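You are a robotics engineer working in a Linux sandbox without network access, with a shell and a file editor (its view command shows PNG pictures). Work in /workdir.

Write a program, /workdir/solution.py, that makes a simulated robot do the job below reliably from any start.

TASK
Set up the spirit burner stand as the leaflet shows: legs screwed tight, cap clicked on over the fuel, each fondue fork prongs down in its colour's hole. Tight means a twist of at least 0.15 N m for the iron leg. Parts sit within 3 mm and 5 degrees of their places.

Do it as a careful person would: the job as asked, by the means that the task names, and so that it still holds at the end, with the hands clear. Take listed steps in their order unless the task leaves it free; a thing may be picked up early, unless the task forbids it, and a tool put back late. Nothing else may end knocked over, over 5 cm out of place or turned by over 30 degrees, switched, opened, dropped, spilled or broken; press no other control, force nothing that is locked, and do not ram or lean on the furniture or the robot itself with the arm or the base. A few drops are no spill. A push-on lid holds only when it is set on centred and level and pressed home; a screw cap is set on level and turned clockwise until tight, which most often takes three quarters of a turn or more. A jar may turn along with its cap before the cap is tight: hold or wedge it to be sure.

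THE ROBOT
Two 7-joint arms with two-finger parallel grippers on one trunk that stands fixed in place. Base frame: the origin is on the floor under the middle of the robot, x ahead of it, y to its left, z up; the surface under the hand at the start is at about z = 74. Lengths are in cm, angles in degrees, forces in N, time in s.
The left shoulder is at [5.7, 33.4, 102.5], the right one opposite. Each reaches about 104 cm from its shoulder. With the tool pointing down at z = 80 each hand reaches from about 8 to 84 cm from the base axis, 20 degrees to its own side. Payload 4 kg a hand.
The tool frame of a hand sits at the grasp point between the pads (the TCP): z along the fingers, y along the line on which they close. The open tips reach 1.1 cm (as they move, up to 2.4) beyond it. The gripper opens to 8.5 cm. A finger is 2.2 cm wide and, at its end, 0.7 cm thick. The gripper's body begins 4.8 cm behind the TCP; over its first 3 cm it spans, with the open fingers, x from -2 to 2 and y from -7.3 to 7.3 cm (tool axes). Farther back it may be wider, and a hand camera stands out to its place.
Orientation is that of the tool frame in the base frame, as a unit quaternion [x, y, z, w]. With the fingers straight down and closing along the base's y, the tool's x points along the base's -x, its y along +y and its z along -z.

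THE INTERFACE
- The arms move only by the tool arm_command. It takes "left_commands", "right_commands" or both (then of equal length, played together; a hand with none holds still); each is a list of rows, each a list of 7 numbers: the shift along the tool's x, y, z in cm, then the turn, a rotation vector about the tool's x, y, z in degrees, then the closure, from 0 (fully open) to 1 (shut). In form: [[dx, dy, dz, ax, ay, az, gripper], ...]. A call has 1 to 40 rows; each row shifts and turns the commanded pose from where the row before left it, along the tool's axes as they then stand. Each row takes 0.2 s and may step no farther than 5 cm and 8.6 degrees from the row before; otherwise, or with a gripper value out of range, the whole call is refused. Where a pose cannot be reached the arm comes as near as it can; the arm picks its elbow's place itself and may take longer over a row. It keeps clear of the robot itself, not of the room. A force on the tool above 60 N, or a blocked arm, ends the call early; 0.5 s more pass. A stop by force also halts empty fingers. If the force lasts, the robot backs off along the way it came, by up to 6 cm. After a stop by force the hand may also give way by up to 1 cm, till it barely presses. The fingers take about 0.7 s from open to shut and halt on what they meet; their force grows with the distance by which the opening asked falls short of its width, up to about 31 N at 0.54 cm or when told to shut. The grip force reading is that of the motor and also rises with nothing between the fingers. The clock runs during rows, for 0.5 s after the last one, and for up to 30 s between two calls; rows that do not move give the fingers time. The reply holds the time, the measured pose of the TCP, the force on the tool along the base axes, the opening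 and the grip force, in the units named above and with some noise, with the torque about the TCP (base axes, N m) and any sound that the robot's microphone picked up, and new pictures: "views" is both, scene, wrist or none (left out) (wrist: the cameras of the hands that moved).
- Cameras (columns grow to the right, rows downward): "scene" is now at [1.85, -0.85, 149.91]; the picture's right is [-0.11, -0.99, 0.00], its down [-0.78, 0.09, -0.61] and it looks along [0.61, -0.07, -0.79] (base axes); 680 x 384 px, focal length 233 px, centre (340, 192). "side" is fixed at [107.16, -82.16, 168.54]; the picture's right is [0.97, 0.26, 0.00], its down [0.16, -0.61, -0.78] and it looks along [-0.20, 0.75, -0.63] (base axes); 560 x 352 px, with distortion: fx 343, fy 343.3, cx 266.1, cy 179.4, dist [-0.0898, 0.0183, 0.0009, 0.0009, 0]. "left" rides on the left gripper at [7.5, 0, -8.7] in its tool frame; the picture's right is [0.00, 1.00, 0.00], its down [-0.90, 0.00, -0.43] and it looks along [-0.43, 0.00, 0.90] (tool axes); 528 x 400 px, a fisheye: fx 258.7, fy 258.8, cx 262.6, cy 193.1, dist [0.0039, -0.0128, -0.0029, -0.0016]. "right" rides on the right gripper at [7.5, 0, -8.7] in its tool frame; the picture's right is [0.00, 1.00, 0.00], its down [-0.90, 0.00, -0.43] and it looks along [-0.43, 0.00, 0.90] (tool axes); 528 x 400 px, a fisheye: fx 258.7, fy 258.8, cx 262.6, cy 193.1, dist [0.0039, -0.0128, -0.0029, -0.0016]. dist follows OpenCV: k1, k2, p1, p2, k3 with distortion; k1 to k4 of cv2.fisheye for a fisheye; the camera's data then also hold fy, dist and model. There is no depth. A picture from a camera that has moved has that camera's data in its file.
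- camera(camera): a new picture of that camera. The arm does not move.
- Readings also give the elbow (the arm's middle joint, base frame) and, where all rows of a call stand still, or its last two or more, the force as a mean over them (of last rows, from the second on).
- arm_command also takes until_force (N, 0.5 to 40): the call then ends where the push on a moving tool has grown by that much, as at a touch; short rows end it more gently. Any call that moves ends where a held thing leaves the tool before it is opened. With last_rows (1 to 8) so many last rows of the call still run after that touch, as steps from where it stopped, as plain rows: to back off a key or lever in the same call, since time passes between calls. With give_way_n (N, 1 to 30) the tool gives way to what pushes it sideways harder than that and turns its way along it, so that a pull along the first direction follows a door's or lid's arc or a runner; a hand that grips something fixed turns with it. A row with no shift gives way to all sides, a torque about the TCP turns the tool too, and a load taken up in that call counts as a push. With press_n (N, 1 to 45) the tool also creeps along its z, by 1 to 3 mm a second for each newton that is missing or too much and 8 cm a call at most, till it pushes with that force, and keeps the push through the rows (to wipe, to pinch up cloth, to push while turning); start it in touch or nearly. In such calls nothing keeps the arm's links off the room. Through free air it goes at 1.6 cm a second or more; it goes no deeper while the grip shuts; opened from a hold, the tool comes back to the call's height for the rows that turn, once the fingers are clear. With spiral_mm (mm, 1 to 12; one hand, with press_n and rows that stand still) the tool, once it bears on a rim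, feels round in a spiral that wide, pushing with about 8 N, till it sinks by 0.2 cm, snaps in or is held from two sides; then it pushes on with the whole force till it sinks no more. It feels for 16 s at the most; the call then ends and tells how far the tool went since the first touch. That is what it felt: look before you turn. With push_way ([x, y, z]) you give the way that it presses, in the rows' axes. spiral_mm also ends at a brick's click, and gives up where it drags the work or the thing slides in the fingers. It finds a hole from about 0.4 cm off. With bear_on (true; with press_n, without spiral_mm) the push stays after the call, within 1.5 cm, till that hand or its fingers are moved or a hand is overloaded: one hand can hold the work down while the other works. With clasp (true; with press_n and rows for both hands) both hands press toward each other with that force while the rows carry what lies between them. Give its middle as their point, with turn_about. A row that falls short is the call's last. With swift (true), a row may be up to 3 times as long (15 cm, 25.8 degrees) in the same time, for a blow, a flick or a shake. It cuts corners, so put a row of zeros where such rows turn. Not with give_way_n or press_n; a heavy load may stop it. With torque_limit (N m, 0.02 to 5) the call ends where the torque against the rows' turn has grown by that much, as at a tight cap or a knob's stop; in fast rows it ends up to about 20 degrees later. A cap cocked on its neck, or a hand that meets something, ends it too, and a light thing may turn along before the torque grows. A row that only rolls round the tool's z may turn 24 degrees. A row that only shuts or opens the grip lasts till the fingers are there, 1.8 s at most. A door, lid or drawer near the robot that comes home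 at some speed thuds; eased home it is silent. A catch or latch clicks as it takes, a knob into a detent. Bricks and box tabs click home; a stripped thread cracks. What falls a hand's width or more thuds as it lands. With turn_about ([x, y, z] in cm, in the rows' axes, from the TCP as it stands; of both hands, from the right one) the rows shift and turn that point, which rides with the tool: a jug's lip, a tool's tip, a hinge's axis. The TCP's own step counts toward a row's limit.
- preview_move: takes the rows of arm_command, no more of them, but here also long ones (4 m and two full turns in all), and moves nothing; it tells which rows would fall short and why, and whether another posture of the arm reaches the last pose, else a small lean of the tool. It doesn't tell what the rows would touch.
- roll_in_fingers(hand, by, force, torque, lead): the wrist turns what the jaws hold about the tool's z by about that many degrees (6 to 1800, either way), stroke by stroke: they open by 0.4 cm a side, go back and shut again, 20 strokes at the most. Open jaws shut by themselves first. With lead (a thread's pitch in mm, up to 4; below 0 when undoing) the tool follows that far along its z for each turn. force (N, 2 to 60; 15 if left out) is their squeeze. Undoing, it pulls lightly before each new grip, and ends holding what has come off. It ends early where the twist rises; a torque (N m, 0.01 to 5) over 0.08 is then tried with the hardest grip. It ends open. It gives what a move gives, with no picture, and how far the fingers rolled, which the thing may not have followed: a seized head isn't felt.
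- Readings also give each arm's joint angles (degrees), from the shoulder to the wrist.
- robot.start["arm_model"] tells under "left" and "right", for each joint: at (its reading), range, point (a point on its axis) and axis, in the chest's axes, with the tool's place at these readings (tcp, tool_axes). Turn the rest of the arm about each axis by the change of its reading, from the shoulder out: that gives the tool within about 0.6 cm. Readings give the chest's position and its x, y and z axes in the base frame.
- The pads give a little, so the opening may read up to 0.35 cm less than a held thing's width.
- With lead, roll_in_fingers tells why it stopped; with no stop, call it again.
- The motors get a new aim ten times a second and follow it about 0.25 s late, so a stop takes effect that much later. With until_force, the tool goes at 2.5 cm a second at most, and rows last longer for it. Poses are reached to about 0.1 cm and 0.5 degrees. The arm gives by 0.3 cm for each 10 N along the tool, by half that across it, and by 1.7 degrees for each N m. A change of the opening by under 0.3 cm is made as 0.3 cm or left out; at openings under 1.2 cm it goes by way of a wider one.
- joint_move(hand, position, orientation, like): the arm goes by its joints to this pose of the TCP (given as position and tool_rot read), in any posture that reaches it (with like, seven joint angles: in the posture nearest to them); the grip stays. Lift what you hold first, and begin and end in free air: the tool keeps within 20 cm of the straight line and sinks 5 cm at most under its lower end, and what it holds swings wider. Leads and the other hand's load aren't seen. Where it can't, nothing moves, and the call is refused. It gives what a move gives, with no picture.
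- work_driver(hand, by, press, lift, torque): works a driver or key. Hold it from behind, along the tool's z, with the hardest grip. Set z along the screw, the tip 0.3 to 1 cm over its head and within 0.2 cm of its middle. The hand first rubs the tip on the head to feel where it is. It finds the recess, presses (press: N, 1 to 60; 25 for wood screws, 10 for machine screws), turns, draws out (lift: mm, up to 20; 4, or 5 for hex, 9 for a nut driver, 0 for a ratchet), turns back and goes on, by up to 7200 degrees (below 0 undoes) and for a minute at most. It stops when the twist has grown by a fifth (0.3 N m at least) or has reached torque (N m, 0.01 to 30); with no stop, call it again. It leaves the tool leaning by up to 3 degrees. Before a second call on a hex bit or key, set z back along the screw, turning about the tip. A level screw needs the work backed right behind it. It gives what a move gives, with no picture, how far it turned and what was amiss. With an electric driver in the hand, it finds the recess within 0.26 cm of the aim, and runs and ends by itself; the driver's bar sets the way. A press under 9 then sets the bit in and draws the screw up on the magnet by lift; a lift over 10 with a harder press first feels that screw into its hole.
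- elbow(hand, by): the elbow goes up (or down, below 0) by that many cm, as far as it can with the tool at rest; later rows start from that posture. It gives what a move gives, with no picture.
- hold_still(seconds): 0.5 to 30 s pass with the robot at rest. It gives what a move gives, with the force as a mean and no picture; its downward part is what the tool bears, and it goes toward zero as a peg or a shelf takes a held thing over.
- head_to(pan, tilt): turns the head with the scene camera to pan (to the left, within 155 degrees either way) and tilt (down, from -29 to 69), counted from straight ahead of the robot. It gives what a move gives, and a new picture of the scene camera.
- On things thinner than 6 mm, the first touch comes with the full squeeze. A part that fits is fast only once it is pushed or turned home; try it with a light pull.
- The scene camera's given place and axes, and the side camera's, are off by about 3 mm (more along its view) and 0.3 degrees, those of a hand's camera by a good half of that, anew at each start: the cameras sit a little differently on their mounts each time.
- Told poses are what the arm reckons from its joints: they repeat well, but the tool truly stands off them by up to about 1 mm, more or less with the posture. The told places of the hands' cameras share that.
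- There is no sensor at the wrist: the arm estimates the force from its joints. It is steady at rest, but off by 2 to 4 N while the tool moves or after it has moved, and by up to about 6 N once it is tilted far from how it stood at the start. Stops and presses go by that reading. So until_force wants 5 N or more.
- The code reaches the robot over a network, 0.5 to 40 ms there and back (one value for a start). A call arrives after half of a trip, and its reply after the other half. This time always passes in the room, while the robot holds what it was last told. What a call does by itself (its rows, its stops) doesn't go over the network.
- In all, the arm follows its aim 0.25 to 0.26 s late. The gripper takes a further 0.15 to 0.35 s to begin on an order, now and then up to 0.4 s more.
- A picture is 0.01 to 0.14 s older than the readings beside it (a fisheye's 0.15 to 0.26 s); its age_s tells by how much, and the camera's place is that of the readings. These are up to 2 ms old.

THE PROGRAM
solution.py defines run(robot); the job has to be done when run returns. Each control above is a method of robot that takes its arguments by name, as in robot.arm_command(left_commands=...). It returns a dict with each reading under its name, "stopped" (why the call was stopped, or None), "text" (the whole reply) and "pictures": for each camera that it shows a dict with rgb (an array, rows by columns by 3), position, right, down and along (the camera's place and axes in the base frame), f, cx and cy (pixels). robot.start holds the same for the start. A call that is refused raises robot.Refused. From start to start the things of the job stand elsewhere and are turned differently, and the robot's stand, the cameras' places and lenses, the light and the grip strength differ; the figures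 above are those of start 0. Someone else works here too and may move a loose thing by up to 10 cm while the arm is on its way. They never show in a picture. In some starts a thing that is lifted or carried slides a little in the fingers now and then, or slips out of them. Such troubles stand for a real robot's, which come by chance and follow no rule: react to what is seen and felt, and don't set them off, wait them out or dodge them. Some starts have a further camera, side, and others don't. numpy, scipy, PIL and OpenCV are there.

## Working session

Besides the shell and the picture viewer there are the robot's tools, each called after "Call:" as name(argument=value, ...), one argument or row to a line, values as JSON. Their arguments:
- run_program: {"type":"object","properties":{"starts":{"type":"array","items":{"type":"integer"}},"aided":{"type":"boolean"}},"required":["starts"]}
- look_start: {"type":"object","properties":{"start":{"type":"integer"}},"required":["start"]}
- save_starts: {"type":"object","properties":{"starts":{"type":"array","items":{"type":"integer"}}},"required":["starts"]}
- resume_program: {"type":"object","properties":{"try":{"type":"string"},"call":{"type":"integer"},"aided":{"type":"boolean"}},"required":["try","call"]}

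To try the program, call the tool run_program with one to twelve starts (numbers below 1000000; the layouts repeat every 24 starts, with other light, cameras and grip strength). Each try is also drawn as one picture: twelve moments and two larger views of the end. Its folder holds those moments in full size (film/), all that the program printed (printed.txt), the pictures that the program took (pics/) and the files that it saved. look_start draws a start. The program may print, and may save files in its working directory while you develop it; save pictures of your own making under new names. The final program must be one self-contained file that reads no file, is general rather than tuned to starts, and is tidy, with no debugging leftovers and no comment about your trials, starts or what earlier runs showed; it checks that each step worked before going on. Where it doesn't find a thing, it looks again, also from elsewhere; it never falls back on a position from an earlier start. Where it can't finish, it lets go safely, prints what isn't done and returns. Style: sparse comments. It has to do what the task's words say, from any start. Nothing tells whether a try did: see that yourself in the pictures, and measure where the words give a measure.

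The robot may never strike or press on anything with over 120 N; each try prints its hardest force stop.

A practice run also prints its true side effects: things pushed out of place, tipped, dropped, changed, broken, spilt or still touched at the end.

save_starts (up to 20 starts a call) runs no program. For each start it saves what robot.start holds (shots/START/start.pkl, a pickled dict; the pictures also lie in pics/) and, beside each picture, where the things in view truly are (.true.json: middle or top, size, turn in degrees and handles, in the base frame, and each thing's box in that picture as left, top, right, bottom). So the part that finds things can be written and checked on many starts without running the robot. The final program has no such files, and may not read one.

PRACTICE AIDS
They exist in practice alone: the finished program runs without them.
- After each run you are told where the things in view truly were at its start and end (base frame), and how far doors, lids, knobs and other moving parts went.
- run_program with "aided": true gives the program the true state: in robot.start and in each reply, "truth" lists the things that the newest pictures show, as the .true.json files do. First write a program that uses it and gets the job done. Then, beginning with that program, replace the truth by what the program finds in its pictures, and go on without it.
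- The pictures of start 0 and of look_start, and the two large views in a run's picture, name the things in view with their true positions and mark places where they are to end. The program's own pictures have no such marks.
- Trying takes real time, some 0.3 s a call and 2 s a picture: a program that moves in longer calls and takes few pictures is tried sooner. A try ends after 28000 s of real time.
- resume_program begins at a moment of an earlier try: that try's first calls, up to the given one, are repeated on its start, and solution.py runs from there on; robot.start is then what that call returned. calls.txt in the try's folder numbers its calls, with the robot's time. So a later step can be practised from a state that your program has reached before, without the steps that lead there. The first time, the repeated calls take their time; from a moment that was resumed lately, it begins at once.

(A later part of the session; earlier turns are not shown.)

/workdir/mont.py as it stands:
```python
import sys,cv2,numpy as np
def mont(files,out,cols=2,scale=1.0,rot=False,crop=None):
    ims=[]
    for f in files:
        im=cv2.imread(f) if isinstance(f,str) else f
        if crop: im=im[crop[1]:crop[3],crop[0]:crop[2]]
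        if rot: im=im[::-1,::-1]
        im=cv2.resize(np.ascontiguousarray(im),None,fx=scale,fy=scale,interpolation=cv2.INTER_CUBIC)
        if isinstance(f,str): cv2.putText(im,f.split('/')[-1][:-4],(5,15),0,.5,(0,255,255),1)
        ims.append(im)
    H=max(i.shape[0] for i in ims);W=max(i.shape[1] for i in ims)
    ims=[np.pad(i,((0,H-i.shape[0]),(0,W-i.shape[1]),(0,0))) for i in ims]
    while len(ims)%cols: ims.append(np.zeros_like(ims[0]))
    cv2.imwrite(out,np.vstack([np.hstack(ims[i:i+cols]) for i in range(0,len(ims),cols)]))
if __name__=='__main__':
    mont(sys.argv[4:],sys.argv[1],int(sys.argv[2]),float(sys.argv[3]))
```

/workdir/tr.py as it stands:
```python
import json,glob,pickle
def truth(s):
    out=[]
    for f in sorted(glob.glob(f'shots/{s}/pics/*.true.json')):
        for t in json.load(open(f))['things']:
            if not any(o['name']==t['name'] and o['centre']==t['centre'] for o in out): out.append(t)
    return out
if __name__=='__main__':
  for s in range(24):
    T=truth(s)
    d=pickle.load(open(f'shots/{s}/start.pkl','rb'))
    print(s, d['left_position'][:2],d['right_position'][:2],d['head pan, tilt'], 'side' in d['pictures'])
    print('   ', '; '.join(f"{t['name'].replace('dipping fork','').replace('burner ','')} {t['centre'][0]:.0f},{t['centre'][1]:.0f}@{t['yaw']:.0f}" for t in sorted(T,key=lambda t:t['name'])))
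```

```bash
cd /workdir; cat src/c_wpaint.py src/d_solid.py src/e_parts.py
```

```text
# Ranges of log(red / green), log(blue / green) and log brightness, all relative to the table top.
PAINTS = {
    "wood": ((-0.07, 0.07), (-0.07, 0.05), (-0.5, 0.3)),
    "ground": ((-0.08, 0.2), (-0.2, 0.06), (-0.65, 0.3)),
    "cork": ((0.07, 0.22), (-0.11, 0.05), (-0.9, -0.28)),
    "pine": ((-0.03, 0.09), (-0.24, -0.12), (-0.5, 0.15)),
    "copper": ((0.28, 1.3), (-0.9, -0.08), (-2.4, -0.2)),
    "gel": ((-1.2, -0.35), (0.18, 0.48), (-0.7, 0.3)),
    "grey": ((-0.22, -0.04), (0.1, 0.3), (-0.75, 0.4)),
    "iron": ((-0.25, 0.2), (-0.3, 0.35), (-3.5, -0.85)),
    "hole": ((-0.3, 0.3), (-0.3, 0.35), (-3.5, -0.6)),
    "brass": ((-0.06, 0.3), (-1.3, -0.27), (-1.4, 0.15)),
    "orange": ((0.2, 0.6), (-0.8, -0.18), (-0.9, 0.15)),
    "cream": ((-0.14, -0.03), (-0.03, 0.1), (-0.5, 0.35)),
    "red": ((0.38, 1.2), (-0.12, 0.2), (-1.3, 0.0)),
    "yellow": ((-0.15, 0.15), (-1.4, -0.35), (-0.8, 0.25)),
    "green": ((-0.9, -0.28), (-0.6, -0.12), (-1.3, 0.05)),
    "blue": ((-0.55, -0.15), (0.4, 0.85), (-1.2, 0.05)),
}


def patch(paint, points, normals=(0, 0, 0)):
    """Points of one paint; with normals they count only where they face the eye."""
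    points = np.array(points, float).reshape(-1, 3)
    return paint, points, np.broadcast_to(np.array(normals, float), points.shape)


def around(radius, z, count=12, centre=(0, 0)):
    return vec(*centre, z) + radius * heading(np.arange(count) * 360 / count)


def lattice(xs, ys, zs):
    return np.stack(np.meshgrid(xs, ys, zs), -1).reshape(-1, 3).astype(float)


class Painted:
    """A view as maps of how well each pixel matches each paint."""

    def __init__(self, view, table_colour):
        self.view, self.maps = view, {}
        logs = np.log((view.rgb + 10) / (table_colour + 10)).astype(np.float32)
        self.shades = (logs[..., 0] - logs[..., 1], logs[..., 2] - logs[..., 1], logs.mean(2))

    def map(self, paint):
        if paint not in self.maps:
            off = sum((np.maximum(np.maximum(low - shade, shade - high), 0) / soft) ** 2
                      for shade, (low, high), soft in zip(self.shades, PAINTS[paint], (0.06, 0.06, 0.2)))
            self.maps[paint] = np.exp(-off).astype(np.float32)
        return self.maps[paint]

    def match(self, patches, stance, spots):
        """How well the patches agree with the picture at each spot: rows of x, y and yaw."""
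        R = Rotation.from_rotvec(spots[:, 2:] * UP, degrees=True).as_matrix() @ stance.R
        p = np.c_[spots[:, :2], 0 * spots[:, 0]] + stance.p[2] * UP
        p += Rotation.from_rotvec(spots[:, 2:] * UP, degrees=True).apply(stance.p * [1, 1, 0])
        doubt = np.zeros(len(spots))
        for paint, points, normals in patches:
            points = p[:, None] + points @ R.transpose(0, 2, 1)
            faces = ((self.view.pose.p - points) * (normals @ R.transpose(0, 2, 1))).sum(-1) >= 0
            pixels = self.view.project(points)
            seen = faces & self.view.sees(pixels)
            hits = (self.view.sample(self.map(paint), pixels) * seen).sum(1)
            doubt += (faces.sum(1) + 0.1) / (hits + 0.35 * (faces & ~seen).sum(1) + 0.01)
        return len(patches) / doubt

    def search(self, look, low, high, count=1):
        """The best matches within the corners low and high, as pairs of a score and a pose."""
        stance = Pose(-look.pivot * [1, 1, 0]) @ look.stance
        step = max(look.step, np.sqrt(np.prod(high - low) / 30000))
        spots = lattice(np.arange(low[0], high[0], step), np.arange(low[1], high[1], step), [0])
        score = self.match(look.keys, stance, spots)
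        spots = spots[[i for i in np.argsort(-score)[:500] if score[i] > 0.35]]
        if not len(spots):
            return []
        yaws = np.arange(0, look.period, look.turn)
        spots = (spots[:, None] + yaws[:, None] * UP).reshape(-1, 3)
        patches, found = look.keys + look.patches, []
        score = self.match(patches, stance, spots)
        for _ in range(count + 2):
            best = spots[np.argmax(score)]
            score[norm(spots[:, :2] - best[:2]) < 2.5] = 0
            for scale in (0.4, 0.2):
                near = np.arange(-3, 4) * scale
                trials = best + lattice(near * step, near * step, near * look.turn * (len(yaws) > 1))
                fine = self.match(patches, stance, trials)
                best = np.average(trials, 0, np.exp((fine - fine.max()) * 80))
            found.append((fine.max(), flat([*best[:2], 0], best[2]) @ stance))
        return sorted(found, key=lambda pair: -pair[0])


class Look:
    """How a thing is painted in one stance; the keys look the same at any yaw about the pivot."""

    def __init__(self, keys, patches=(), stance=flat([0, 0, TABLE]), pivot=(0, 0, 0), period=360, turn=10, step=0.6):
        self.keys, self.patches, self.stance = list(keys), list(patches), stance
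        self.pivot = stance @ pivot
        self.period, self.turn, self.step = period if patches else turn, turn, step


class Solid:
    """A box, or an upright drum, in the frame of its thing."""

    def __init__(self, low, high, drum=False, bevel=0.0, R=np.eye(3)):
        low, high = np.array(low, float), np.array(high, float)
        self.frame = Pose(R @ (low + high) / 2, R)
        self.half, self.drum, self.bevel = (high - low) / 2, drum, bevel

    def distance(self, pose, points):
        q = np.abs((pose @ self.frame).inverse() @ points)
        if self.drum:
            q = np.stack([np.hypot(q[..., 0], q[..., 1]), q[..., 2]], -1) - self.half[1:]
        else:
            q = q - self.half
        return norm(np.maximum(q, 0)) + np.minimum(q.max(-1), 0)

    def crossing(self, pose, points, eye):
        """Whether the line from the eye meets it before, and behind, each point."""
        local = (pose @ self.frame).inverse()
        a = local @ points
        d = unit(local @ eye - a) + 1e-9
        ends = np.sort([(-self.half - a) / d, (self.half - a) / d], 0)
        if self.drum:
            A, B = (d[:, :2] ** 2).sum(1), (a * d)[:, :2].sum(1)
            root = np.sqrt(np.maximum(B * B - A * ((a[:, :2] ** 2).sum(1) - self.half[0] ** 2), 0))
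            ends[:, :, :2] = np.array([(-B - root) / A, (-B + root) / A])[..., None]
        enter, leave = ends[0].max(1), ends[1].min(1)
        met = leave > enter + 0.02
        return met & (leave > 0.15), met & (enter < -0.15)

    def skin(self):
        """Points on its edges, 2 cm apart at the most."""
        steps = [np.linspace(-h, h, int(h) + 2) for h in self.half]
        if self.drum:
            ring = self.half[0] * heading(np.linspace(0, 360, int(3 * self.half[0]) + 4, endpoint=False))
            return self.frame @ np.concatenate([ring + z * UP for z in steps[2]])
        grid = np.array(list(itertools.product(*steps)))
        return self.frame @ grid[np.isclose(np.abs(grid), self.half).sum(1) >= 2]

    def outline(self, eye, tone, spacing=0.3):
        eye, core = self.frame.inverse() @ eye, self.half - self.bevel
        corners, lines = [], []
        if self.drum:
            out = heading(np.linspace(0, 360, int(2 * np.pi * core[0] / spacing) + 8, endpoint=False))
            corners = [(out * core[0] + end * core[2], np.cross(UP, out), out, end) for end in (UP, -UP)]
            if norm(eye[:2]) > self.half[0]:
                spread = np.degrees(np.arccos(self.half[0] / norm(eye[:2])))
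                for side in heading(bearing(eye) + vec(spread, -spread)):
                    middle, rise = side * self.half[0], UP * max(core[2] - 0.15, 0)
                    lines.append(segment(middle - rise, middle + rise + 1e-3 * UP, side, tone, spacing))
        else:
            for axis, s, t in itertools.product(range(3), (1, -1), (1, -1)):
                along, a, b = np.roll(np.eye(3), -axis, 0) * [[1], [s], [t]]
                steps = np.linspace(-1, 1, int(2 * core[axis] / spacing) + 3)[1:-1, None]
                corners.append(((a + b + steps * along) * core, along, a, b))
        for points, along, a, b in corners:
            to_a, to_b = (((eye - points) * n).sum(1, keepdims=True) for n in (a, b))
            out = unit(np.abs(to_b) * a + np.abs(to_a) * b)
            lines.append(edge(points + self.bevel * out, along, out, tone)[(to_a * to_b < 0)[:, 0]])
        edges = np.concatenate(lines)
        edges[:, :3] += self.frame.p
        return edges


def drum(radius, bottom, top, centre=(0, 0), bevel=0.0):
    x, y = centre
    return Solid([x - radius, y - radius, bottom], [x + radius, y + radius, top], True, bevel)


HERE = Pose([0, 0, 0])


def unhidden(edges, eye, solids):
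    for solid in solids:
        edges = edges[~solid.crossing(HERE, edges[:, :3], eye)[0]]
    return edges


BLUISH, REDDISH = vec(-1, 0, 1), vec(1, -1.25, 0)
TINTS = {"red": vec(0.6, -1, 0), "yellow": vec(0.3, 0.4, -1), "green": vec(-1, 1, 0), "blue": vec(-1, 0, 1)}


def lying(p, yaw):
    return Pose(p, turn(UP, yaw) @ turn(Y, 90))


def pinch(point, yaw, tilt, width, floor):
    """The tool pose whose fingers close over the point and reach down to the floor height."""
    tips = at_height(point, floor + 1.1 * abs(np.sin(np.radians(tilt))))
    return Pose(tips, tool_axes(yaw, tilt)).back(finger_tip(width))


class Thing:
    """Something on the table. Its frame has the origin in the middle of its foot."""
    solids, looks, least, farthest = (), (), 0.55, 100

    def __init__(self, name):
        self.name, self.pose, self.home = name, None, None
        self.skin = np.concatenate([solid.skin() for solid in self.solids])
        self.middle = (self.skin.min(0) + self.skin.max(0)) / 2
        self.radius = norm(self.skin - self.middle).max()

    @property
    def centre(self):
        return self.pose @ self.middle

    def is_at(self, pose):
        """Whether a roughly found pose agrees with the known one."""
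        if self.pose is None:
            return False
        look = max(self.looks, key=lambda look: look.stance.z[2] * pose.z[2] - look.stance.z[2] ** 2 / 2)
        pivot, level = look.stance.inverse() @ look.pivot, look.stance.R[0]
        turned = wrap(bearing(pose.R @ level) - bearing(self.pose.R @ level), look.period)
        return norm(pose @ pivot - self.pose @ pivot) < 3 and abs(turned) < 20 and abs(pose.z[2] - self.pose.z[2]) < 0.5


class Board(Thing):
    """Its origin lies under the burner's seat, its x points to the fork block."""
    plate = Solid([-10.15, -9.5, 0], [17.35, 9.5, 2], bevel=0.25)
    block = Solid([12.6, -8.1, 2], [16.6, 8.1, 7])
    seat = drum(3.18, 2, 2.6)
    studs = 6.5 * heading(vec(90, 210, 330)) + 2 * UP
    solids = (plate, block, seat, *(drum(0.3, 2, 2.8, stud[:2]) for stud in studs))
    holes = {"red": vec(14.6, -6, 7), "yellow": vec(14.6, -2, 7), "green": vec(14.6, 2, 7), "blue": vec(14.6, 6, 7)}
    width = 6.3
    looks = [Look([patch("red", around(0.9, 7, 6, holes["red"][:2]))],
                  [*(patch(colour, around(0.9, 7, 6, hole[:2])) for colour, hole in list(holes.items())[1:]),
                   patch("cork", lattice([-9.2, -5, 0, 5], [-8.6, 8.6], [2])),
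                   patch("wood", np.r_[lattice([-9, -4, 1, 6], [-11.8, 11.8], [1]), lattice([-12.4], [-8, 0, 8], [1])])],
                  pivot=holes["red"], turn=6)]

    def outline(self, eye):
        low = [self.plate.outline(eye, DARK, 1.0), self.seat.outline(eye, DARK),
               wall(circle(2.6, 2.6, DARK, count=48, inward=True), 0.6, eye)]
        discs = [circle(1.35, 7, TINTS[colour], hole[:2], 24) for colour, hole in self.holes.items()]
        return np.concatenate([unhidden(np.concatenate(low), eye, [self.block]), *discs])

    def grasps(self, pose, fine):
        return [(pinch(pose.p, yaw, tilt, self.width, pose.p[2] + 2.1), abs(tilt) / 30)
                for yaw in range(0, 360, 15) for tilt in (0, 12, -12, 24, -24, 36, -36)]


class Leaflet(Thing):
    """Its origin is the middle of the sheet's lower edge, its x points to the reader."""
    sheet = Solid([-0.6, -21, 0], [0.2, 21, 29.9], R=turn(Y, -27))
    solids = (sheet, Solid([-19.5, -21, 0], [-7, 21, 12]), Solid([-7, -21, 0], [0, 21, 0.6]))
    farthest = 112
    across, lean = np.linspace(-20, 20, 7), turn(Y, -27).T
    looks = [Look([patch("grey", around(3, 0, 6, (-9.5, 0)))],
                  [patch("grey", lattice([0], across, [1, 4, 10, 16]) @ lean, X),
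                   patch("grey", lattice([0], across, [22, 28.5]) @ lean, X),
                   patch("ground", lattice([1.5, 3.5], across, [0])),
                   patch("ground", lattice([0], [-22.5, 22.5], [1, 3, 5]) @ lean)], pivot=(-9.5, 0, 0), turn=8, step=2.5),
             Look([patch("grey", around(5, 0, 8, (-9.5, 0)))],
                  [patch("grey", lattice([-18.5, -12, -5], across, [0.3]), -X),
                   patch("ground", lattice([-20.5, 5], across, [0])),
                   patch("ground", lattice([-18, -13, -8], [-22.5, 22.5], [0]))], pivot=(-9.5, 0, 0), turn=8, step=2.5)]


class Rest(Thing):
    """The forks' rest; its x points to their prongs."""
    solids = (Solid([-8.5, -8.5, 0], [8.5, 8.5, 0.6]), Solid([-7.6, -8.5, 0], [-6.2, 8.5, 1.55]),
              Solid([6.4, -8.5, 0], [7.8, 8.5, 1.9]))
    looks = [Look([patch("pine", np.r_[around(3, 0.6, 8), around(6, 0.6)])],
                  [patch("pine", lattice([-7, -3.5, 0, 3.5, 7], [-8, -4.2, 0, 4.2, 8], [0.6])),
                   patch("wood", np.r_[lattice([-10, 10], [-8, -4.2, 0, 4.2, 8], [0.3]),
                                       lattice([-8, -4, 0, 4, 8], [-10, 10], [0.3])])], period=90, step=1.0)]


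class Part(Thing):
    """A thing to be fitted. Symmetry is the turn about its z that leaves it the same."""
    symmetry = 15
    jaws = 2.4

    def laid(self, spot):
        """The poses in which it may be put down at a spot on the table."""
        return [flat(spot, yaw) for yaw in range(0, 360, 30)]

    def places(self, goal):
        return [goal @ flat([0, 0, 0], yaw) for yaw in range(0, 360, self.symmetry)]


class Round(Part):
    grip_floor = 0.3

    def grasps(self, pose, fine):
        tilts = (0, 12, -12) if fine else (0, 12, -12, 24, -24, 36, -36, 45, -45)
        floor = pose.p[2] + (self.grip_floor if fine else 0.3)
        return [(pinch(pose.p, yaw, tilt, self.width, floor), abs(tilt) / (8 if fine else 30))
                for yaw in range(0, 360, 15) for tilt in tilts]


class Cup(Round):
    solids = (drum(2.5, 0, 2.4),)
    width, grip_floor = 5.0, 0.9
    looks = [Look([patch("copper", np.r_[around(2, 2.4), around(1, 2.4, 6)]), patch("ground", around(4.3, 1.2, 16))])]

    def outline(self, eye):
        return np.r_[self.solids[0].outline(eye, REDDISH), circle(2.17, 2.4, DARK, count=48)]


class Tin(Round):
    solids = (drum(2.05, 0, 2.8),)
    width, grip_floor = 4.1, 1.7
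    looks = [Look([patch("gel", np.r_[around(1.4, 2.8), around(0.6, 2.8, 4)]), patch("ground", around(4, 2, 16))])]

    def outline(self, eye):
        return np.r_[circle(1.85, 2.8, BLUISH, count=48), circle(2.05, 2.8, BRIGHT, count=48)]


class Cap(Round):
    solids = (drum(2.85, 0, 2.2),)
    width = 5.7
    looks = [Look([patch("grey", around(2.3, 2.2, 16)), patch("hole", around(0.25, 2.2, 3)),
                   patch("ground", around(4.4, 1.4, 16))])]

    def outline(self, eye):
        return np.r_[circle(2.85, 2.2, BLUISH + 0.3 * BRIGHT, count=60), circle(0.75, 2.2, DARK, count=24)]


class Ring(Part):
    solids = (drum(7.8, 0, 1.0), drum(5.4, 1.0, 1.5))
    width, symmetry = 4.2, 120
    holes = 6.5 * heading(vec(90, 210, 330)) + UP
    looks = [Look([patch("iron", np.r_[around(7.2, 1, 24), around(4.5, 1, 16)]), patch("ground", around(2.3, 0.5)),
                   patch("ground", around(9, 0.5, 24))], step=1.0)]

    def outline(self, eye):
        return np.r_[self.solids[0].outline(eye, DARK, 0.5), wall(circle(3.7, 1, DARK, count=48, inward=True), 1, eye)]

    def grasps(self, pose, fine):
        """Across the flat, with one of the holes under the camera."""
        found = []
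        for hole, side, off, tilt in itertools.product((90, 210, 330), (1, -1), (60, 45, 75, 30), (0, 12, -12, 24, -24)):
            way = pose.yaw + hole + side * off
            tool = pinch(pose.p + 5.75 * heading(way), way + 90 * side, tilt, self.width, pose.p[2] + 0.15)
            found.append((tool, abs(tilt) / (8 if fine else 30) + abs(off - 60) / 40))
        return found


class Pot(Part):
    """Its x points along the handle."""
    solids = (drum(6.45, 0, 6.8), Solid([6, -1.2, 4], [13.5, 1.2, 6.8]))
    width, symmetry, jaws = 0.5, 360, 3.2
    looks = [Look([patch("orange", around(6.25, 6.8, 24)), patch("cream", np.r_[around(5, 6.8), around(2.5, 6.8, 6)]),
                   patch("orange", around(6.3, 4, 24), around(1, -0.25, 24))],
                  [patch("orange", lattice([9, 10, 11, 12, 13], [-0.6, 0.6], [5.4]))], turn=8, step=0.8)]

    def outline(self, eye):
        handle = Solid([-1.15, -1.15, 7.2], [1.15, 1.15, 13.4], True, 0.3)
        grip = lying([0, 0, 5.4], 0)
        edges = handle.outline(grip.inverse() @ eye, vec(1, -0.5, -1))
        edges = np.c_[grip @ edges[:, :3], edges[:, 3:6] @ grip.R.T, edges[:, 6:9] @ grip.R.T, edges[:, 9:]]
        edges = unhidden(edges[edges[:, 0] > 7.6], eye, self.solids[:1])
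        return np.r_[circle(5.95, 6.8, vec(-0.6, 0.5, 0.5), count=90), edges]

    def grasps(self, pose, fine):
        """On the rim, best with the handle in the camera's sight."""
        found = []
        for way, side, tilt in itertools.product(range(60, 301, 15), (1, -1), (0, 12, -12, 24, -24)):
            tool = pinch(pose @ (6.15 * heading(way)), pose.yaw + way + 90 * side, tilt, self.width, pose.p[2] + 3.8)
            found.append((tool, abs(tilt) / (10 if fine else 30) + (0 if 50 < side * wrap(way) < 125 else 1.5)))
        return found


class Leg(Part):
    solids = (drum(1.3, 0, 1.1, bevel=0.1), drum(0.58, 1.1, 5.3), drum(1.3, 5.3, 7.2, bevel=0.25),
              drum(0.68, 7.2, 8.7), drum(0.3, 8.7, 9.4, bevel=0.15))
    width = 2.55
    looks = [Look([patch("brass", around(0.6, 6.25, 4))],
                  [patch("iron", lattice([0], [-0.7, 0, 0.7], [0.6])), patch("iron", lattice([0], [0], [2, 3, 4.2, 8.2])),
                   patch("ground", np.r_[lattice([0], [-2, 2], [2.6, 3.8, 9]), lattice([0], [0], [-1.8, 10.8])])],
                  lying([0, 0, TABLE + 1.3], 0), (0, 0, 6.25)),
             Look([patch("brass", around(1, 6.8, 8)), patch("iron", around(0.8, 0.8, 6)),
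                   patch("iron", lattice([0], [0], [2, 3, 4, 8.2, 8.8])), patch("ground", around(3.2, 0, 12))])]

    def outline(self, eye):
        collar, found = self.solids[2], []
        for solid in self.solids:
            others = [other for other in self.solids if other is not solid]
            edges = unhidden(solid.outline(eye, vec(0.2, 0, -1) if solid is collar else DARK, 0.2), eye, others)
            on_iron = np.any([other.crossing(HERE, edges[:, :3], eye)[1] for other in others if other is not collar], 0)
            if solid is collar:
                edges[on_iron, 9:] = BRIGHT
            found.append(edges if solid is collar else edges[~on_iron])
        return np.concatenate(found)

    def laid(self, spot):
        return [lying(spot + 1.3 * UP - 5 * heading(yaw), yaw) for yaw in range(0, 360, 30)]

    def grasps(self, pose, fine):
        collar = pose @ (6.25 * UP)
        if pose.z[2] > 0.7:
            return [(Pose(collar, tool_axes(yaw, tilt)).back(1.25), abs(tilt) / 30)
                    for yaw in range(0, 360, 15) for tilt in ((0,) if fine else (0, 15, -15, 30, -30, 45, -45))]
        yaw, found = bearing(pose.z), []
        for tilt, side in itertools.product((45, 35, 25) if fine else range(-45, 46, 15), (0, 1)):
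            tool = pinch(collar, yaw + 180 * side, tilt * (2 * side - 1), self.width, collar[2] - 1.1)
            found.append((tool + 0.55 * np.sin(np.radians(tilt)) * -heading(yaw), abs(tilt - 40 * fine) / 30))
        return found


class Fork(Part):
    """Its origin is between the points of the prongs, its z runs to the handle."""
    handle = Solid([-0.55, -0.55, 13], [0.55, 0.55, 22], bevel=0.1)
    solids = (handle, Solid([-0.2, -0.4, 0], [0.2, 0.4, 13]))
    width, jaws = 1.1, 1.9

    def __init__(self, colour):
        super().__init__(colour + " fork")
        self.colour = colour
        self.looks = [Look([patch(colour, [0, 0, 17.5])],
                           [patch(colour, lattice([0], [0], np.linspace(13.4, 21.6, 9))),
                            patch("ground", np.r_[lattice([0], [-1.5, 1.5], [14, 17.5, 21]), lattice([0], [0], [23.2])])],
                           lying([0, 0, TABLE + 2.1], 0), (0, 0, 17.5), 180, 6, 0.5)]

    def outline(self, eye):
        shaft = unhidden(wire(2.8 * UP, 12.6 * UP, 0.42, eye), eye, [self.handle])
        return np.r_[self.handle.outline(eye, TINTS[self.colour], 0.25), shaft]

    def turned_right(self, pose, view):
        """The lying pose, or its reverse about the handle if the shaft shows on the other side."""
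        def shaft_seen(turned):
            trials = (pose.about(pose @ (17.5 * UP), turn(UP, turned + off)) for off in range(-6, 7))
            return max(np.median(edge_profiles(view, wire(3 * UP, 12 * UP, 0.42, trial.inverse() @ view.pose.p),
                                               trial, 2)[3], 0).max() for trial in trials)

        return pose.about(pose @ (17.5 * UP), turn(UP, max((0, 180), key=shaft_seen)))

    def laid(self, spot):
        return [lying(spot + 0.55 * UP - 13 * heading(yaw), yaw) for yaw in range(0, 360, 30)]

    def grasps(self, pose, fine):
        point, yaw, found = pose @ (17.3 * UP), bearing(pose.z), []
        floor = max(point[2] - 1.05, TABLE + 0.12)
        for tilt, side in itertools.product(range(-15 if fine else -45, 46, 15), (0, 1)):
            tool = pinch(point, yaw + 180 * side, tilt * (2 * side - 1), self.width, floor)
            found.append((tool + 0.9 * np.sin(np.radians(tilt)) * -heading(yaw), abs(tilt - 25 * fine) / 40))
        return found


class World:
    def __init__(self):
        self.board, self.leaflet, self.rest = Board("board"), Leaflet("leaflet"), Rest("fork rest")
        self.cup, self.tin, self.cap = Cup("burner cup"), Tin("fuel tin"), Cap("burner cap")
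        self.legs = [Leg(f"leg {number}") for number in (1, 2, 3)]
        self.ring, self.pot = Ring("pot ring"), Pot("caquelon")
        self.forks = [Fork(colour) for colour in Board.holes]
        self.parts = [self.cup, self.tin, self.cap, *self.legs, self.ring, self.pot, *self.forks]
        self.things = [self.board, self.leaflet, self.rest, *self.parts]
        self.low, self.high = vec(14, -90), vec(112, 90)

    def known(self, skip=()):
        return [thing for thing in self.things if thing.pose is not None and thing not in skip]

    def put(self, thing, pose):
        """Sets a thing's pose; the fitted parts go along with the board."""
        thing.pose = pose
        for part in self.parts:
            if thing is self.board and part.home is not None:
                part.pose = pose @ part.home

    def room(self, points, radii, skip=(), most=4.0):
        """The gap between each set of spheres and the things, up to most."""
        shape = points.shape[:-1]
        points, radii = points.reshape(-1, 3), np.broadcast_to(radii, shape).ravel()
        gap = np.full(len(points), most)
        low = np.flatnonzero(points[:, 2] - radii < TABLE + 28 + most)
        points, radii = points[low], radii[low]
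        for thing in self.known(skip):
            near = np.flatnonzero(((points - thing.centre) ** 2).sum(1) < (thing.radius + radii + most) ** 2)
            for solid in thing.solids if len(near) else ():
                gap[low[near]] = np.minimum(gap[low[near]], solid.distance(thing.pose, points[near]) - radii[near])
        return gap.reshape(shape).min(-1)

    def in_sight(self, points, eye, skip=()):
        seen = np.ones(len(points), bool)
        for thing in self.known(skip):
            for solid in thing.solids:
                seen &= ~solid.crossing(thing.pose, points, eye)[0]
        return seen
```

```bash
cd /workdir; cat src/f_plan.py src/g_arm.py src/h_sight.py
```

```text
SWIVELS = (-30, -5, -55, -80, 20)
TRUNK = (Solid([-25, -17, 0], [9, 17, 165]), drum(7, 0, 109, (6, 33.3)), drum(7, 0, 109, (6, -33.3)))
PALM = np.array([(0, y, -6.8, 2.3) for y in (-1, 1)]
                + [(x, y, -10.4, 3.3) for x in (-2.7, 1.3) for y in (-1.6, 1.6)]
                + [(x, 0, -10.4, 2.9) for x in (5.5, 8)]
                + [(x, y, -15.2, 3.5) for x in (2, 5) for y in (-2.2, 2.2)]
                + [(0, 0, -15, 5), (0, 0, -19.5, 5.2), (0, 0, -24, 5.5)])
ROUGH_HAND = np.array([(0, 0, -3, 6.5), (2, 0, -12, 9), (0, 0, -22, 7)])


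def hand_spheres(opening, load=None):
    """Rows of x, y, z and radius in the tool frame: both fingers, the palm and what is held."""
    half, tip = opening / 2, finger_tip(opening)
    finger = np.array([(x, half + 0.38, tip - z, 0.38) for x in (-0.85, 0, 0.85) for z in (0.28, 1.4, 2.7)]
                      + [(0, half + 0.8, tip - 1.7, 0.7), (0, half + 0.9, tip - 3.1, 0.8),
                         (-0.8, half + 1, tip - 4.8, 1.3), (0.8, half + 1, tip - 4.8, 1.3),
                         (0, half + 2, tip - 5.2, 1.5), (0, half / 2 + 3.3, -6.3, 2.1)])
    held = np.zeros((0, 4)) if load is None else np.c_[load.in_tool @ load.part.skin, 0 * load.part.skin[:, 0]]
    return np.concatenate([finger, finger * [1, -1, 1, 1], PALM, held])


def carried(spheres, p, R):
    return p[..., None, :] + spheres[:, :3] @ np.swapaxes(R, -1, -2)


class Load:
    def __init__(self, part, in_tool):
        self.part, self.in_tool = part, in_tool


class Planner:
    """Finds postures and ways for one arm among the things and past the other arm."""

    def __init__(self, hand, chain, world):
        self.chain, self.world = chain, world
        self.side = 1 if hand == "left" else -1
        p, R = vec(34, 56 * self.side, 107), tool_axes(100 * self.side)
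        self.parked = chain.inverse(p[None], R[None], -30, False)[0][0]

    def pose(self, q):
        _, _, p, R = self.chain.forward(q[None])
        return Pose(p[0], R[0])

    def links(self, q):
        """Spheres along the upper arm, forearm and hand, and the tool's pose."""
        joints, _, p, R = self.chain.forward(q)
        shoulder, elbow, wrist = (joints[:, None, j] for j in (1, 3, 5))
        upper = shoulder + (elbow - shoulder) * vec(0.3, 0.55, 0.8, 1)[:, None]
        fore = elbow + (wrist - elbow) * vec(0.25, 0.5, 0.75, 1)[:, None]
        radii = np.r_[8, 8, 8, 8.5, 7, 7, 7, 7.5, ROUGH_HAND[:, 3]]
        return np.concatenate([upper, fore, carried(ROUGH_HAND, p, R)], 1), radii, p, R

    def arm_room(self, q, others):
        points, radii, p, R = self.links(q)
        gap = self.world.room(points[:, 2:8], radii[2:8])
        for solid in TRUNK:
            gap = np.minimum(gap, (solid.distance(HERE, points[:, 5:]) - radii[5:]).min(1))
        gap = np.minimum(gap, (points[:, :8, 2] - radii[:8]).min(1) - TABLE - 4)
        own = norm(points[:, 8:, None] - points[:, None, :2]) - radii[8:, None] - radii[:2]
        other = norm(points[:, :, None] - others[:, :3]) - radii[:, None] - others[:, 3]
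        return np.min([gap, own.min((1, 2)), other.min((1, 2)) - 1], 0), p, R

    def hand_room(self, p, R, spheres, skip):
        points = carried(spheres, p, R)
        return self.world.room(points, spheres[:, 3], skip), (points[..., 2] - spheres[:, 3]).min(-1) - TABLE

    def postures(self, runs, hands, others, near, skip=()):
        """The cost and the first joint angles of the best posture that lasts through each run of poses.

        Hands gives, for each pose of a run, the hand's spheres and the room that they need.
        """
        p, R = (np.array([[getattr(pose, key) for pose in run] for run in runs]) for key in "pR")
        cost, best = np.full(len(runs), np.inf), np.zeros((len(runs), 7))
        span = norm(p + R @ self.chain.wrist_in_tool - self.chain.points[1])
        live = np.flatnonzero(((span > 25) & (span < 72.7)).all(1))
        tight = np.zeros(len(runs))
        for i, (spheres, need) in enumerate(hands):
            gap, height = self.hand_room(p[live, i], R[live, i], spheres, skip)
            tight[live] = np.maximum(tight[live], 0.6 / (0.3 + np.maximum(gap - need, 0)))
            live = live[(gap >= need) & (height > -0.05)]
        for swivel, flip in itertools.product(SWIVELS if len(live) else (), (False, True)):
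            q, exact = self.chain.inverse(p[live].reshape(-1, 3), R[live].reshape(-1, 3, 3), swivel, flip)
            q, exact = q.reshape(len(live), -1, 7), exact.reshape(len(live), -1).all(1)
            margin, bend = self.chain.margin(q).min((1, 2)), np.abs(q[..., 5]).min(1)
            good = np.flatnonzero(exact & (margin > 3) & (bend > 12) & (np.ptp(q, axis=1).max(1) < 45))
            if not len(good):
                continue
            gap = self.arm_room(q[good].reshape(-1, 7), others)[0].reshape(len(good), -1).min(1)
            price = (12 / margin[good] + 12 / bend[good] + abs(swivel + 30) / 60 + 0.4 * flip + tight[live[good]]
                     + joint_distance(q[good, 0], near) / 200 + np.where(gap > 0.5, 1 / (0.5 + np.abs(gap)), np.inf))
            better = price < cost[live[good]]
            cost[live[good[better]]], best[live[good[better]]] = price[better], q[good[better], 0]
        return cost, best

    def route(self, start, goal, spheres, others, load, rng):
        """Joint angles to pass through, by a lazily checked roadmap; None if there is no way."""
        skip = [load.part] if load else []
        level = load and isinstance(load.part, (Round, Ring, Pot))

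        def measures(q):
            arm_gap, p, R = self.arm_room(q, others)
            gap, height = self.hand_room(p, R, spheres, skip)
            lean = np.degrees(np.arccos(np.clip((R @ load.in_tool.z)[:, 2], -1, 1))) if level else 0 * gap
            return np.c_[gap, arm_gap, height, -lean], p

        at_ends, ends = measures(np.array([start, goal]))
        wanted = vec(2.0, 1.0, 3.0 if load else 9.0, min(at_ends[:, 3]) - 6)

        def free(q):
            if not len(q):
                return np.zeros(0, bool)
            found, p = measures(q)
            ramps = at_ends - 0.3 + vec(0.15, 0.1, 0.4, 0)*norm(p[:, None] - ends)[..., None] + vec(0, 0, 0, 99)
            return (found >= np.minimum(wanted, ramps.min(1))).all(1)

        nodes, verdict = np.array([start, goal]), {}
        for count in (0, 150, 400, 800):
            if count:
                extra = self.scatter(start, goal, count, rng)
                nodes = np.r_[nodes, extra[free(extra)]]
            length = joint_distance(nodes[:, None], nodes)
            length = 12 + length + length ** 2 / 300
            for (i, j), good in verdict.items():
                length[i, j] = length[j, i] = length[i, j] if good else np.inf
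            for _ in range(150):
                before = dijkstra(length, indices=1, return_predecessors=True)[1]
                if before[0] < 0:
                    break
                way = [0]
                while way[-1] != 1:
                    way.append(before[way[-1]])
                for i, j in zip(way, way[1:]):
                    if (i, j) not in verdict:
                        steps = int(joint_distance(nodes[i], nodes[j]) / 1.5) + 3
                        verdict[i, j] = free(np.linspace(nodes[i], nodes[j], steps)).all()
                    if not verdict[i, j]:
                        length[i, j] = length[j, i] = np.inf
                        break
                else:
                    return nodes[way[1:]]
        return None

    def scatter(self, start, goal, count, rng):
        """Postures above and around the straight way between two."""
        a, b = self.pose(start), self.pose(goal)
        part = np.clip(rng.uniform(-0.3, 1.3, count), 0, 1)
        wild = (rng.random(count) < 0.6) * rng.random(count)
        p = a.p + part[:, None] * (b.p - a.p) + wild[:, None] * rng.normal(0, 14, (count, 3)) * [1, 1, 0]
        p[:, 2] = np.minimum(p[:, 2] + 34 * rng.random(count) ** 2, 120)
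        R = a.R @ Rotation.from_rotvec(part[:, None] * a.twist_to(b), degrees=True).as_matrix()
        R = Rotation.from_rotvec((wild * rng.uniform(-4, 4, count))[:, None] * UP).as_matrix() @ R
        swivel = start[2] + part * (goal[2] - start[2]) + wild * rng.normal(0, 25, count)
        q, exact = self.chain.inverse(p, R, swivel, np.where(rng.random(count) < part, goal[5], start[5]) < 0)
        return q[exact & (self.chain.margin(q).min(1) > 3) & (np.abs(q[:, 5]) > 8) & (np.abs(p[:, 1]) < 64)]


def joint_distance(a, b):
    return norm((a - b) * [1, 1, 0.6, 0.8, 0.5, 0.6, 0.35])


class Slipped(Failed):
    pass


class Link:
    """The robot, with its newest readings."""

    def __init__(self, robot):
        self.robot, self.readings = robot, dict(robot.start)

    def call(self, control, **arguments):
        try:
            reply = getattr(self.robot, control)(**arguments)
        except self.robot.Refused as refusal:
            raise Failed(f"{control} was refused: {refusal}") from None
        self.readings.update(reply)
        return reply


GRIPPER_EDGES = np.concatenate([
    segment(np.multiply(a, mirror), np.multiply(b, mirror), np.multiply(out, mirror), DARK, norm(np.subtract(a, b)) / 5.5)
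    for mirror in ((1, 1, 1), (1, -1, 1))
    for a, b, out in (((0.7, -4.26, 1.04), (-0.4, -4.26, 1.04), Y), ((-1.01, -4.26, 0.16), (-1.02, -4.26, -2.05), Y),
                      ((0.86, -5.48, -0.26), (0.78, -5.54, -1.92), -Y), ((1.27, -7.28, -4.52), (1.23, -7.09, -6.33), -Y),
                      ((1.93, -2.75, -5.18), (1.97, -2.27, -5.74), Y), ((1.92, -3.51, -6.04), (1.9, -2.88, -6.79), -Y),
                      ((-1.08, -6.04, -5.06), (-1.1, -5.87, -6.39), Y), ((1.36, -1.31, -5.07), (1.36, -0.79, -5.07), UP),
                      ((1.35, -0.53, -5.12), (1.39, -0.13, -5.25), UP))])


class Arm:
    def __init__(self, hand, link, world):
        start = link.readings
        chest = Pose(start["chest position"], np.array(start["chest axes"]).T)
        self.hand, self.link, self.world = hand, link, world
        self.planner = Planner(hand, Kinematics(start["arm_model"][hand], chest), world)
        self.other, self.load = None, None
        self.closure = 1 - min(self.opening / 8.5, 1)
        self.mount, self.own_views = MOUNT, []
        self.rng = np.random.default_rng(1)

    def read(self, name):
        return np.array(self.link.readings[f"{self.hand}_{name}"], float)

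    @property
    def pose(self):
        return Pose(self.read("position"), Rotation.from_quat(self.read("tool_rot")).as_matrix())

    @property
    def joints(self):
        return self.read("joint angles")

    @property
    def opening(self):
        return float(self.read("opening"))

    def spheres(self, joints=None):
        points, radii, _, _ = self.planner.links((self.joints if joints is None else joints)[None])
        return np.c_[points[0], radii]

    def call(self, control, **arguments):
        reply = self.link.call(control, **arguments)
        if self.load:
            part = self.load.part
            if self.opening < 0.6 * part.width - 0.1:
                self.load = None
                raise Slipped(f"the {part.name} slipped out of the fingers")
            part.pose = self.pose @ self.load.in_tool
        return reply

    def rows(self, rows, **options):
        rows = [[*map(float, row), float(self.closure)] for row in rows]
        for first in range(0, len(rows), 40):
            reply = self.call("arm_command", **{f"{self.hand}_commands": rows[first:first + 40]}, **options)
            if reply["stopped"]:
                break
        return reply

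    def line(self, goal, step=2.0, **options):
        """Moves straight; tells whether it was stopped on the way."""
        start = self.pose
        twist, shift = start.twist_to(goal), goal.p - start.p
        count = int(max(norm(shift) / step, norm(twist) / 6)) + 1
        rows = [[*start.toward(goal, i / count).R.T @ shift / count, *twist / count] for i in range(count)]
        return bool(self.rows(rows, **options)["stopped"])

    def settle(self, goal):
        for _ in range(4):
            if norm(goal.p - self.pose.p) < 0.025 and norm(self.pose.twist_to(goal)) < 0.15:
                break
            self.line(goal)

    def grip(self, opening):
        self.closure = float(np.clip(1 - opening / 8.5, 0, 1))
        self.rows(np.zeros((2, 6)))

    def release(self, opening):
        self.load = None
        self.grip(opening)

    def travel(self, goal):
        """Goes to these joint angles by a free way."""
        for attempt in range(3):
            if joint_distance(self.joints, goal) < 0.3:
                return
            spheres = hand_spheres(self.opening, self.load)
            way = self.planner.route(self.joints, goal, spheres, self.other.spheres(), self.load, self.rng)
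            if way is None:
                raise Failed(f"the {self.hand} arm finds no free way")
            try:
                for corner in way:
                    pieces = int(joint_distance(self.joints, corner) / 70) + 1
                    for q in np.linspace(self.joints, corner, pieces + 1)[1:]:
                        self.swing(q)
                return
            except Failed as trouble:
                if isinstance(trouble, Slipped) or attempt == 2:
                    raise

    def swing(self, q):
        pose = self.planner.pose(q)
        reply = self.call("joint_move", hand=self.hand, position=pose.p.tolist(), like=q.tolist(),
                          orientation=Rotation.from_matrix(pose.R).as_quat().tolist())
        if reply["stopped"]:
            raise Failed(f"the {self.hand} arm was stopped: {reply['stopped']}")

    def park(self):
        self.travel(self.planner.parked)

    def look(self):
        picture = self.call("camera", camera=self.hand)["pictures"][self.hand]
        if self.opening > 8.45 and len(self.own_views) < 8:
            self.calibrate(picture)
        return View(picture, self.mount, self.opening)

    def calibrate(self, picture):
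        """Finds how the camera sits on the hand from the open gripper's outline."""
        view = View(picture)
        view.pose = MOUNT
        self.own_views.append(view)
        fit = Fit(self.own_views, lambda eye: GRIPPER_EDGES, HERE, [0.25, 0.25, 0.3, 0.2, 0.2, 0.2], (18, 10, 5, 3, 2))
        if fit.score > 0.5:
            self.mount = fit.pose.inverse() @ MOUNT


BALL = unit(box_edges([-1, -1, -1], [1, 1, 1], 3))


class Sight:
    """Keeps the world's poses in line with the pictures."""

    def __init__(self, world, arms=()):
        self.world, self.arms = world, arms

    def painted(self, view, skip=()):
        """The view's paints, with the arms and the things not skipped blanked out."""
        view = copy.copy(view)
        view.free = view.free.copy()
        for arm in self.arms:
            for *centre, radius in arm.spheres():
                if (centre - view.pose.p) @ view.pose.z > radius + 3 and (view.tool is None or
                                                                          norm(arm.pose.p - view.tool.p) > 1):
                    view.hide(centre + radius * BALL, 1)
        for thing in self.world.known(skip):
            self.blank(view, thing)
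        points = lattice(np.arange(28, 92, 1.5), np.arange(-48, 49, 1.5), [TABLE])
        points = points[self.world.room(points[:, None], 0.0, [self.world.leaflet]) > 1]
        pixels = view.project(points)
        colours = view.sample(view.rgb, pixels)[view.sees(pixels)]
        return Painted(view, np.median(colours if len(colours) > 20 else view.rgb[view.free > 0], 0))

    def blank(self, view, thing):
        solids = {self.world.board: [Board.block], self.world.rest: []}.get(thing, thing.solids)
        if thing is self.world.leaflet:
            solids = [Leaflet.sheet, Solid([-19.5, -21, 0], [0, 21, 0.3])]
        for solid in solids:
            points = thing.pose @ solid.skin()
            points = points[unit(points - view.pose.p) @ view.pose.z > 0.25]
            if len(points) > 2:
                view.hide(points, 0)

    def matches(self, thing, painted, low, high, count=1):
        found = [match for look in thing.looks for match in painted.search(look, low, high, count)]
        poses = [pose for score, pose in sorted(found, key=lambda match: -match[0]) if score > thing.least]
        return [thing.turned_right(pose, painted.view) for pose in poses] if isinstance(thing, Fork) else poses

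    def find_table(self, view):
        """Bounds the table top by the stretch in which most is wood, along x and along y."""
        world, painted = self.world, self.painted(view)
        xs, ys = (np.arange(world.low[i], world.high[i]) for i in (0, 1))
        wood = view.sample(painted.map("wood"), view.project(lattice(xs, ys, [TABLE]))).reshape(len(ys), len(xs))
        for i, places, share in ((0, xs, wood[np.abs(ys) < 45].mean(0)), (1, ys, wood[:, np.abs(xs - 60) < 30].mean(1))):
            total = np.cumsum(share - 0.3)
            last = np.argmax(total - np.minimum.accumulate(total))
            world.low[i], world.high[i] = places[np.argmin(total[:last + 1])], places[last]

    def survey(self, view, wanted=None):
        """Finds the loose things in a wide view; returns those that it saw."""
        world = self.world
        order = [world.leaflet, world.board, world.pot, world.ring, world.rest, *world.forks,
                 world.cup, world.tin, world.cap, *world.legs]
        loose = [thing for thing in order if thing.home is None and thing in (wanted or order)]
        painted, seen = self.painted(view, loose), []
        for thing in loose:
            poses = self.matches(thing, painted, world.low + 2, np.minimum(world.high - 2, [thing.farthest, 90]), 3)
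            if not poses:
                continue
            same = [pose for pose in poses if thing.is_at(pose)]
            others = [leg for leg in world.legs if thing in world.legs and leg not in seen and leg.pose is not None]
            fresh = [pose for pose in poses if not any(leg.is_at(pose) for leg in others)]
            if not same or not (thing in world.legs or thing.is_at(poses[0])):
                if not fresh:
                    continue
                world.put(thing, fresh[0])
            seen.append(thing)
            self.blank(painted.view, thing)
        return seen
```

```bash
cd /workdir; cat lib.py dev_data.py t5.py t6.py; ls runs | tail -50
```

```text
import glob,pickle,json,time,sys,os
for _f in sorted(glob.glob('/workdir/src/[a-y]_*.py')): exec(compile(open(_f).read(),_f,'exec'))
np.set_printoptions(precision=3,suppress=True,linewidth=170)
from mont import mont
from tr import truth
def start(s): return pickle.load(open(f'/workdir/shots/{s}/start.pkl','rb'))
def loadpic(f):
    d=json.load(open(f[:-4]+'.json')); d={k:(np.array(v,float) if isinstance(v,list) else v) for k,v in d.items()}
    d['rgb']=cv2.imread(f)[:,:,::-1].copy(); return d
def show(view,pts=(),S=2,gain=1.0,crop=None,cols=((0,0,255),(0,255,0),(255,0,0),(255,0,255))):
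    im=(255*(np.clip(view.rgb,0,255)/255)**(1/gain)).astype(np.uint8)[:,:,::-1]
    im=cv2.resize(im,None,fx=S,fy=S,interpolation=cv2.INTER_CUBIC)
    for k,P in enumerate(pts):
        for u in (view.project(P) if np.shape(P)[-1]==3 else np.array(P)):
            x,y=np.round((u+.5)*S-.5).astype(int)
            if 0<=x<im.shape[1]-1 and 0<=y<im.shape[0]-1: im[y:y+(2 if S>2 else 1),x:x+(2 if S>2 else 1)]=cols[k%4]
    if crop is not None:
        c,r=crop;x,y=np.clip(np.array(c)-r,0,None).astype(int)*S;im=im[y:y+2*r*S,x:x+2*r*S]
    return im
def true_pose(t):
    c=np.array(t['centre'],float);n=t['name'];yaw=t['yaw']
    if n=='fondue board': return flat(at_height(c,t['foot_top_z'][0]),yaw)@Pose([-3.6,0,0])
    if 'dipping' in n:
        if t['tilt']>45: return lying(c+11*heading(yaw+90),yaw-90)
        return flat(c-11*UP,yaw)
    if n=='iron leg':
        if t['tilt']>45: return lying(c-4.7*heading(yaw),yaw)
        return flat(c-4.7*UP,yaw)
    if n=='fork rest': return flat(at_height(c,74),yaw+90)
    if 'leaflet' in n: return flat(at_height(c,74),yaw-90)@Pose([9.65,0,0])
    p=flat(c-t['size'][2]/2*UP,yaw)
    return p@Pose([-3.45,0,0]) if 'caquelon' in n else p
def fill(w,T):
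    legs=iter(w.legs)
    for t in T:
        n=t['name']
        o={'fondue board':w.board,'burner cup':w.cup,'fuel tin':w.tin,'burner cap':w.cap,'pot ring':w.ring,'small caquelon':w.pot,'fork rest':w.rest}.get(n)
        if 'leaflet' in n:o=w.leaflet
        if n=='iron leg':o=next(legs)
        if 'dipping' in n:o=[f for f in w.forks if n.startswith(f.colour)][0]
        if o is not None:o.pose=true_pose(t)
    return w


import pickle
def true_pose(t):
    c=np.array(t['centre'],float);n=t['name'];yaw=t['yaw']
    if n=='fondue board': return flat(at_height(c,t['foot_top_z'][0]),yaw)@Pose([-3.6,0,0])
    if 'dipping' in n:
        if t['tilt']>45: return lying(c+11*heading(yaw+90),yaw-90)
        return flat(c-11*UP,yaw)
    if n=='iron leg':
        if t['tilt']>45: return lying(c-4.7*heading(yaw),yaw)
        return flat(c-4.7*UP,yaw)
    if n=='fork rest': return flat(at_height(c,74),yaw+90)
    if 'leaflet' in n: return flat(at_height(c,74),yaw-90)@Pose([9.65,0,0])
    p=flat(c-t['size'][2]/2*UP,yaw)
    return p@Pose([-3.45,0,0]) if 'caquelon' in n else p
def fill(w,T):
    legs=iter(w.legs)
    for t in T:
        n=t['name']
        o={'fondue board':w.board,'burner cup':w.cup,'fuel tin':w.tin,'burner cap':w.cap,'pot ring':w.ring,'small caquelon':w.pot,'fork rest':w.rest}.get(n)
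        if 'leaflet' in n:o=w.leaflet
        if n=='iron leg':o=next(legs)
        if 'dipping' in n:o=[f for f in w.forks if n.startswith(f.colour)][0]
        if o is not None:o.pose=true_pose(t)
    return w
def run(robot):
    link=Link(robot);w=World();arms=[Arm(h,link,w) for h in HANDS];arms[0].other,arms[1].other=arms[1],arms[0]
    log=[]
    for a in arms:
        a.line(Pose(at_height(a.pose.p,107),a.pose.R));log.append(('cal',a.hand,a.call('camera',camera=a.hand)))
    for a in arms: a.park()
    r=link.call('head_to',pan=0,tilt=52);log.append(('head','scene',r));fill(w,r['truth'])
    if w.leaflet.pose is None:
        px=View(r['pictures']['scene']);w.leaflet.pose=flat([88,0,74],180)
    for a in arms:
        for t in w.known([w.leaflet,w.rest]):
            c=t.pose@vec(0,0,15) if t in w.forks else t.centre
            if c[1]*a.planner.side<0 and t is not w.board: continue
            d=17+t.radius*.6;runs=[];pen=[]
            for yaw,tilt in itertools.product(range(0,360,30),(-25,-5,15,35)):
                R=tool_axes(yaw,tilt);ray=R@MOUNT.R@unit([0,-.1,1]);runs.append([Pose(c-d*ray-R@MOUNT.p,R)]);pen.append(between(ray,-UP)/25)
            cost,q=a.planner.postures(runs,[(hand_spheres(8.5),2.5)],a.other.spheres(),a.joints);cost+=pen
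            if not np.isfinite(cost.min()): print('no look',t.name);continue
            try: a.travel(q[np.argmin(cost)])
            except Failed as e: print(t.name,e);continue
            log.append((t.name,a.hand,a.call('camera',camera=a.hand)))
        a.park()
    print('clock',link.readings['clock'])
    pickle.dump((robot.start,log),open('log.pkl','wb'))
from lib import *
class FL:
    def __init__(s,st): s.readings=dict(st)
def data():
  for d in sorted(glob.glob('runs/01[56]_*')):
    st,log=pickle.load(open(d+'/log.pkl','rb'));w=World();A={h:Arm(h,FL(st),w) for h in HANDS}
    fill(w,[r for t,h,r in log if t=='head'][0]['truth'])
    for h in HANDS:
        A[h].own_views=[]
        for t,hh,r in log:
            if hh==h and len(A[h].own_views)<8: A[h].calibrate(r['pictures'][h])
    for t,h,r in log:
        if t in('cal','head'): continue
        yield d[-2:],w,[x for x in w.things if x.name==t][0],r['pictures'][h],A[h].mount
if __name__=='__main__':
    D=[(d,w,t.name,p,m) for d,w,t,p,m in data()]
    pickle.dump([(d,{x.name:(x.pose.p,x.pose.R) for x in w.known()},n,p,(m.p,m.R)) for d,w,n,p,m in D],open('looks.pkl','wb'));print(len(D))
from lib import *
D=pickle.load(open('looks.pkl','rb'));R={};ims=[]
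for d,P,n,pic,m in D:
    if not any(a in n for a in sys.argv[1:]): continue
    w=World()
    for t in w.things:
        if t.name in P: t.pose=Pose(*P[t.name])
    t=[x for x in w.things if x.name==n][0];v=View(pic,Pose(*m),8.5)
    f=Fit([v],t.outline,t.pose,[.5,.5,float(os.environ.get('Z',0)),0,0,3*(not isinstance(t,(Round,Ring)))],(10,6,3,2),in_sight=lambda p,e:w.in_sight(p,e,[t]))
    e=t.pose.R.T@(f.pose@t.middle-t.centre);aw=unit((t.centre-v.pose.p)*[1,1,0])
    R.setdefault(type(t).__name__,[]).append([f.score,*e,(f.pose@t.middle-t.centre)@aw,f.shift[5],np.median(f.miss)])
    c=v.project(t.centre);rad=int(t.radius*260/norm(t.centre-v.pose.p))+8
    E=f.pose@f.edges[:,:3];S=max(1,round(190/rad))
    ims.append(cv2.resize(show(v,[E[~f.found],E[f.found]],4,1.3,(c,rad)),(400,400),interpolation=cv2.INTER_AREA))
for k,a in R.items(): a=np.array(a);print(k,len(a),'minscore',a[:,0].min().round(2),'mean',a.mean(0),'sd',a.std(0))
mont(ims[::max(1,len(ims)//15)][:15],'v/a.png',5)
002_start1
004_start10
005_start10
006_start14
006_start15
006_start39
009_start15
010_start15
011_start15
012_start15
013_start15
014_start15
015_start0
015_start1
016_start17
016_start19
016_start28
016_start31
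016_start35
016_start44
```

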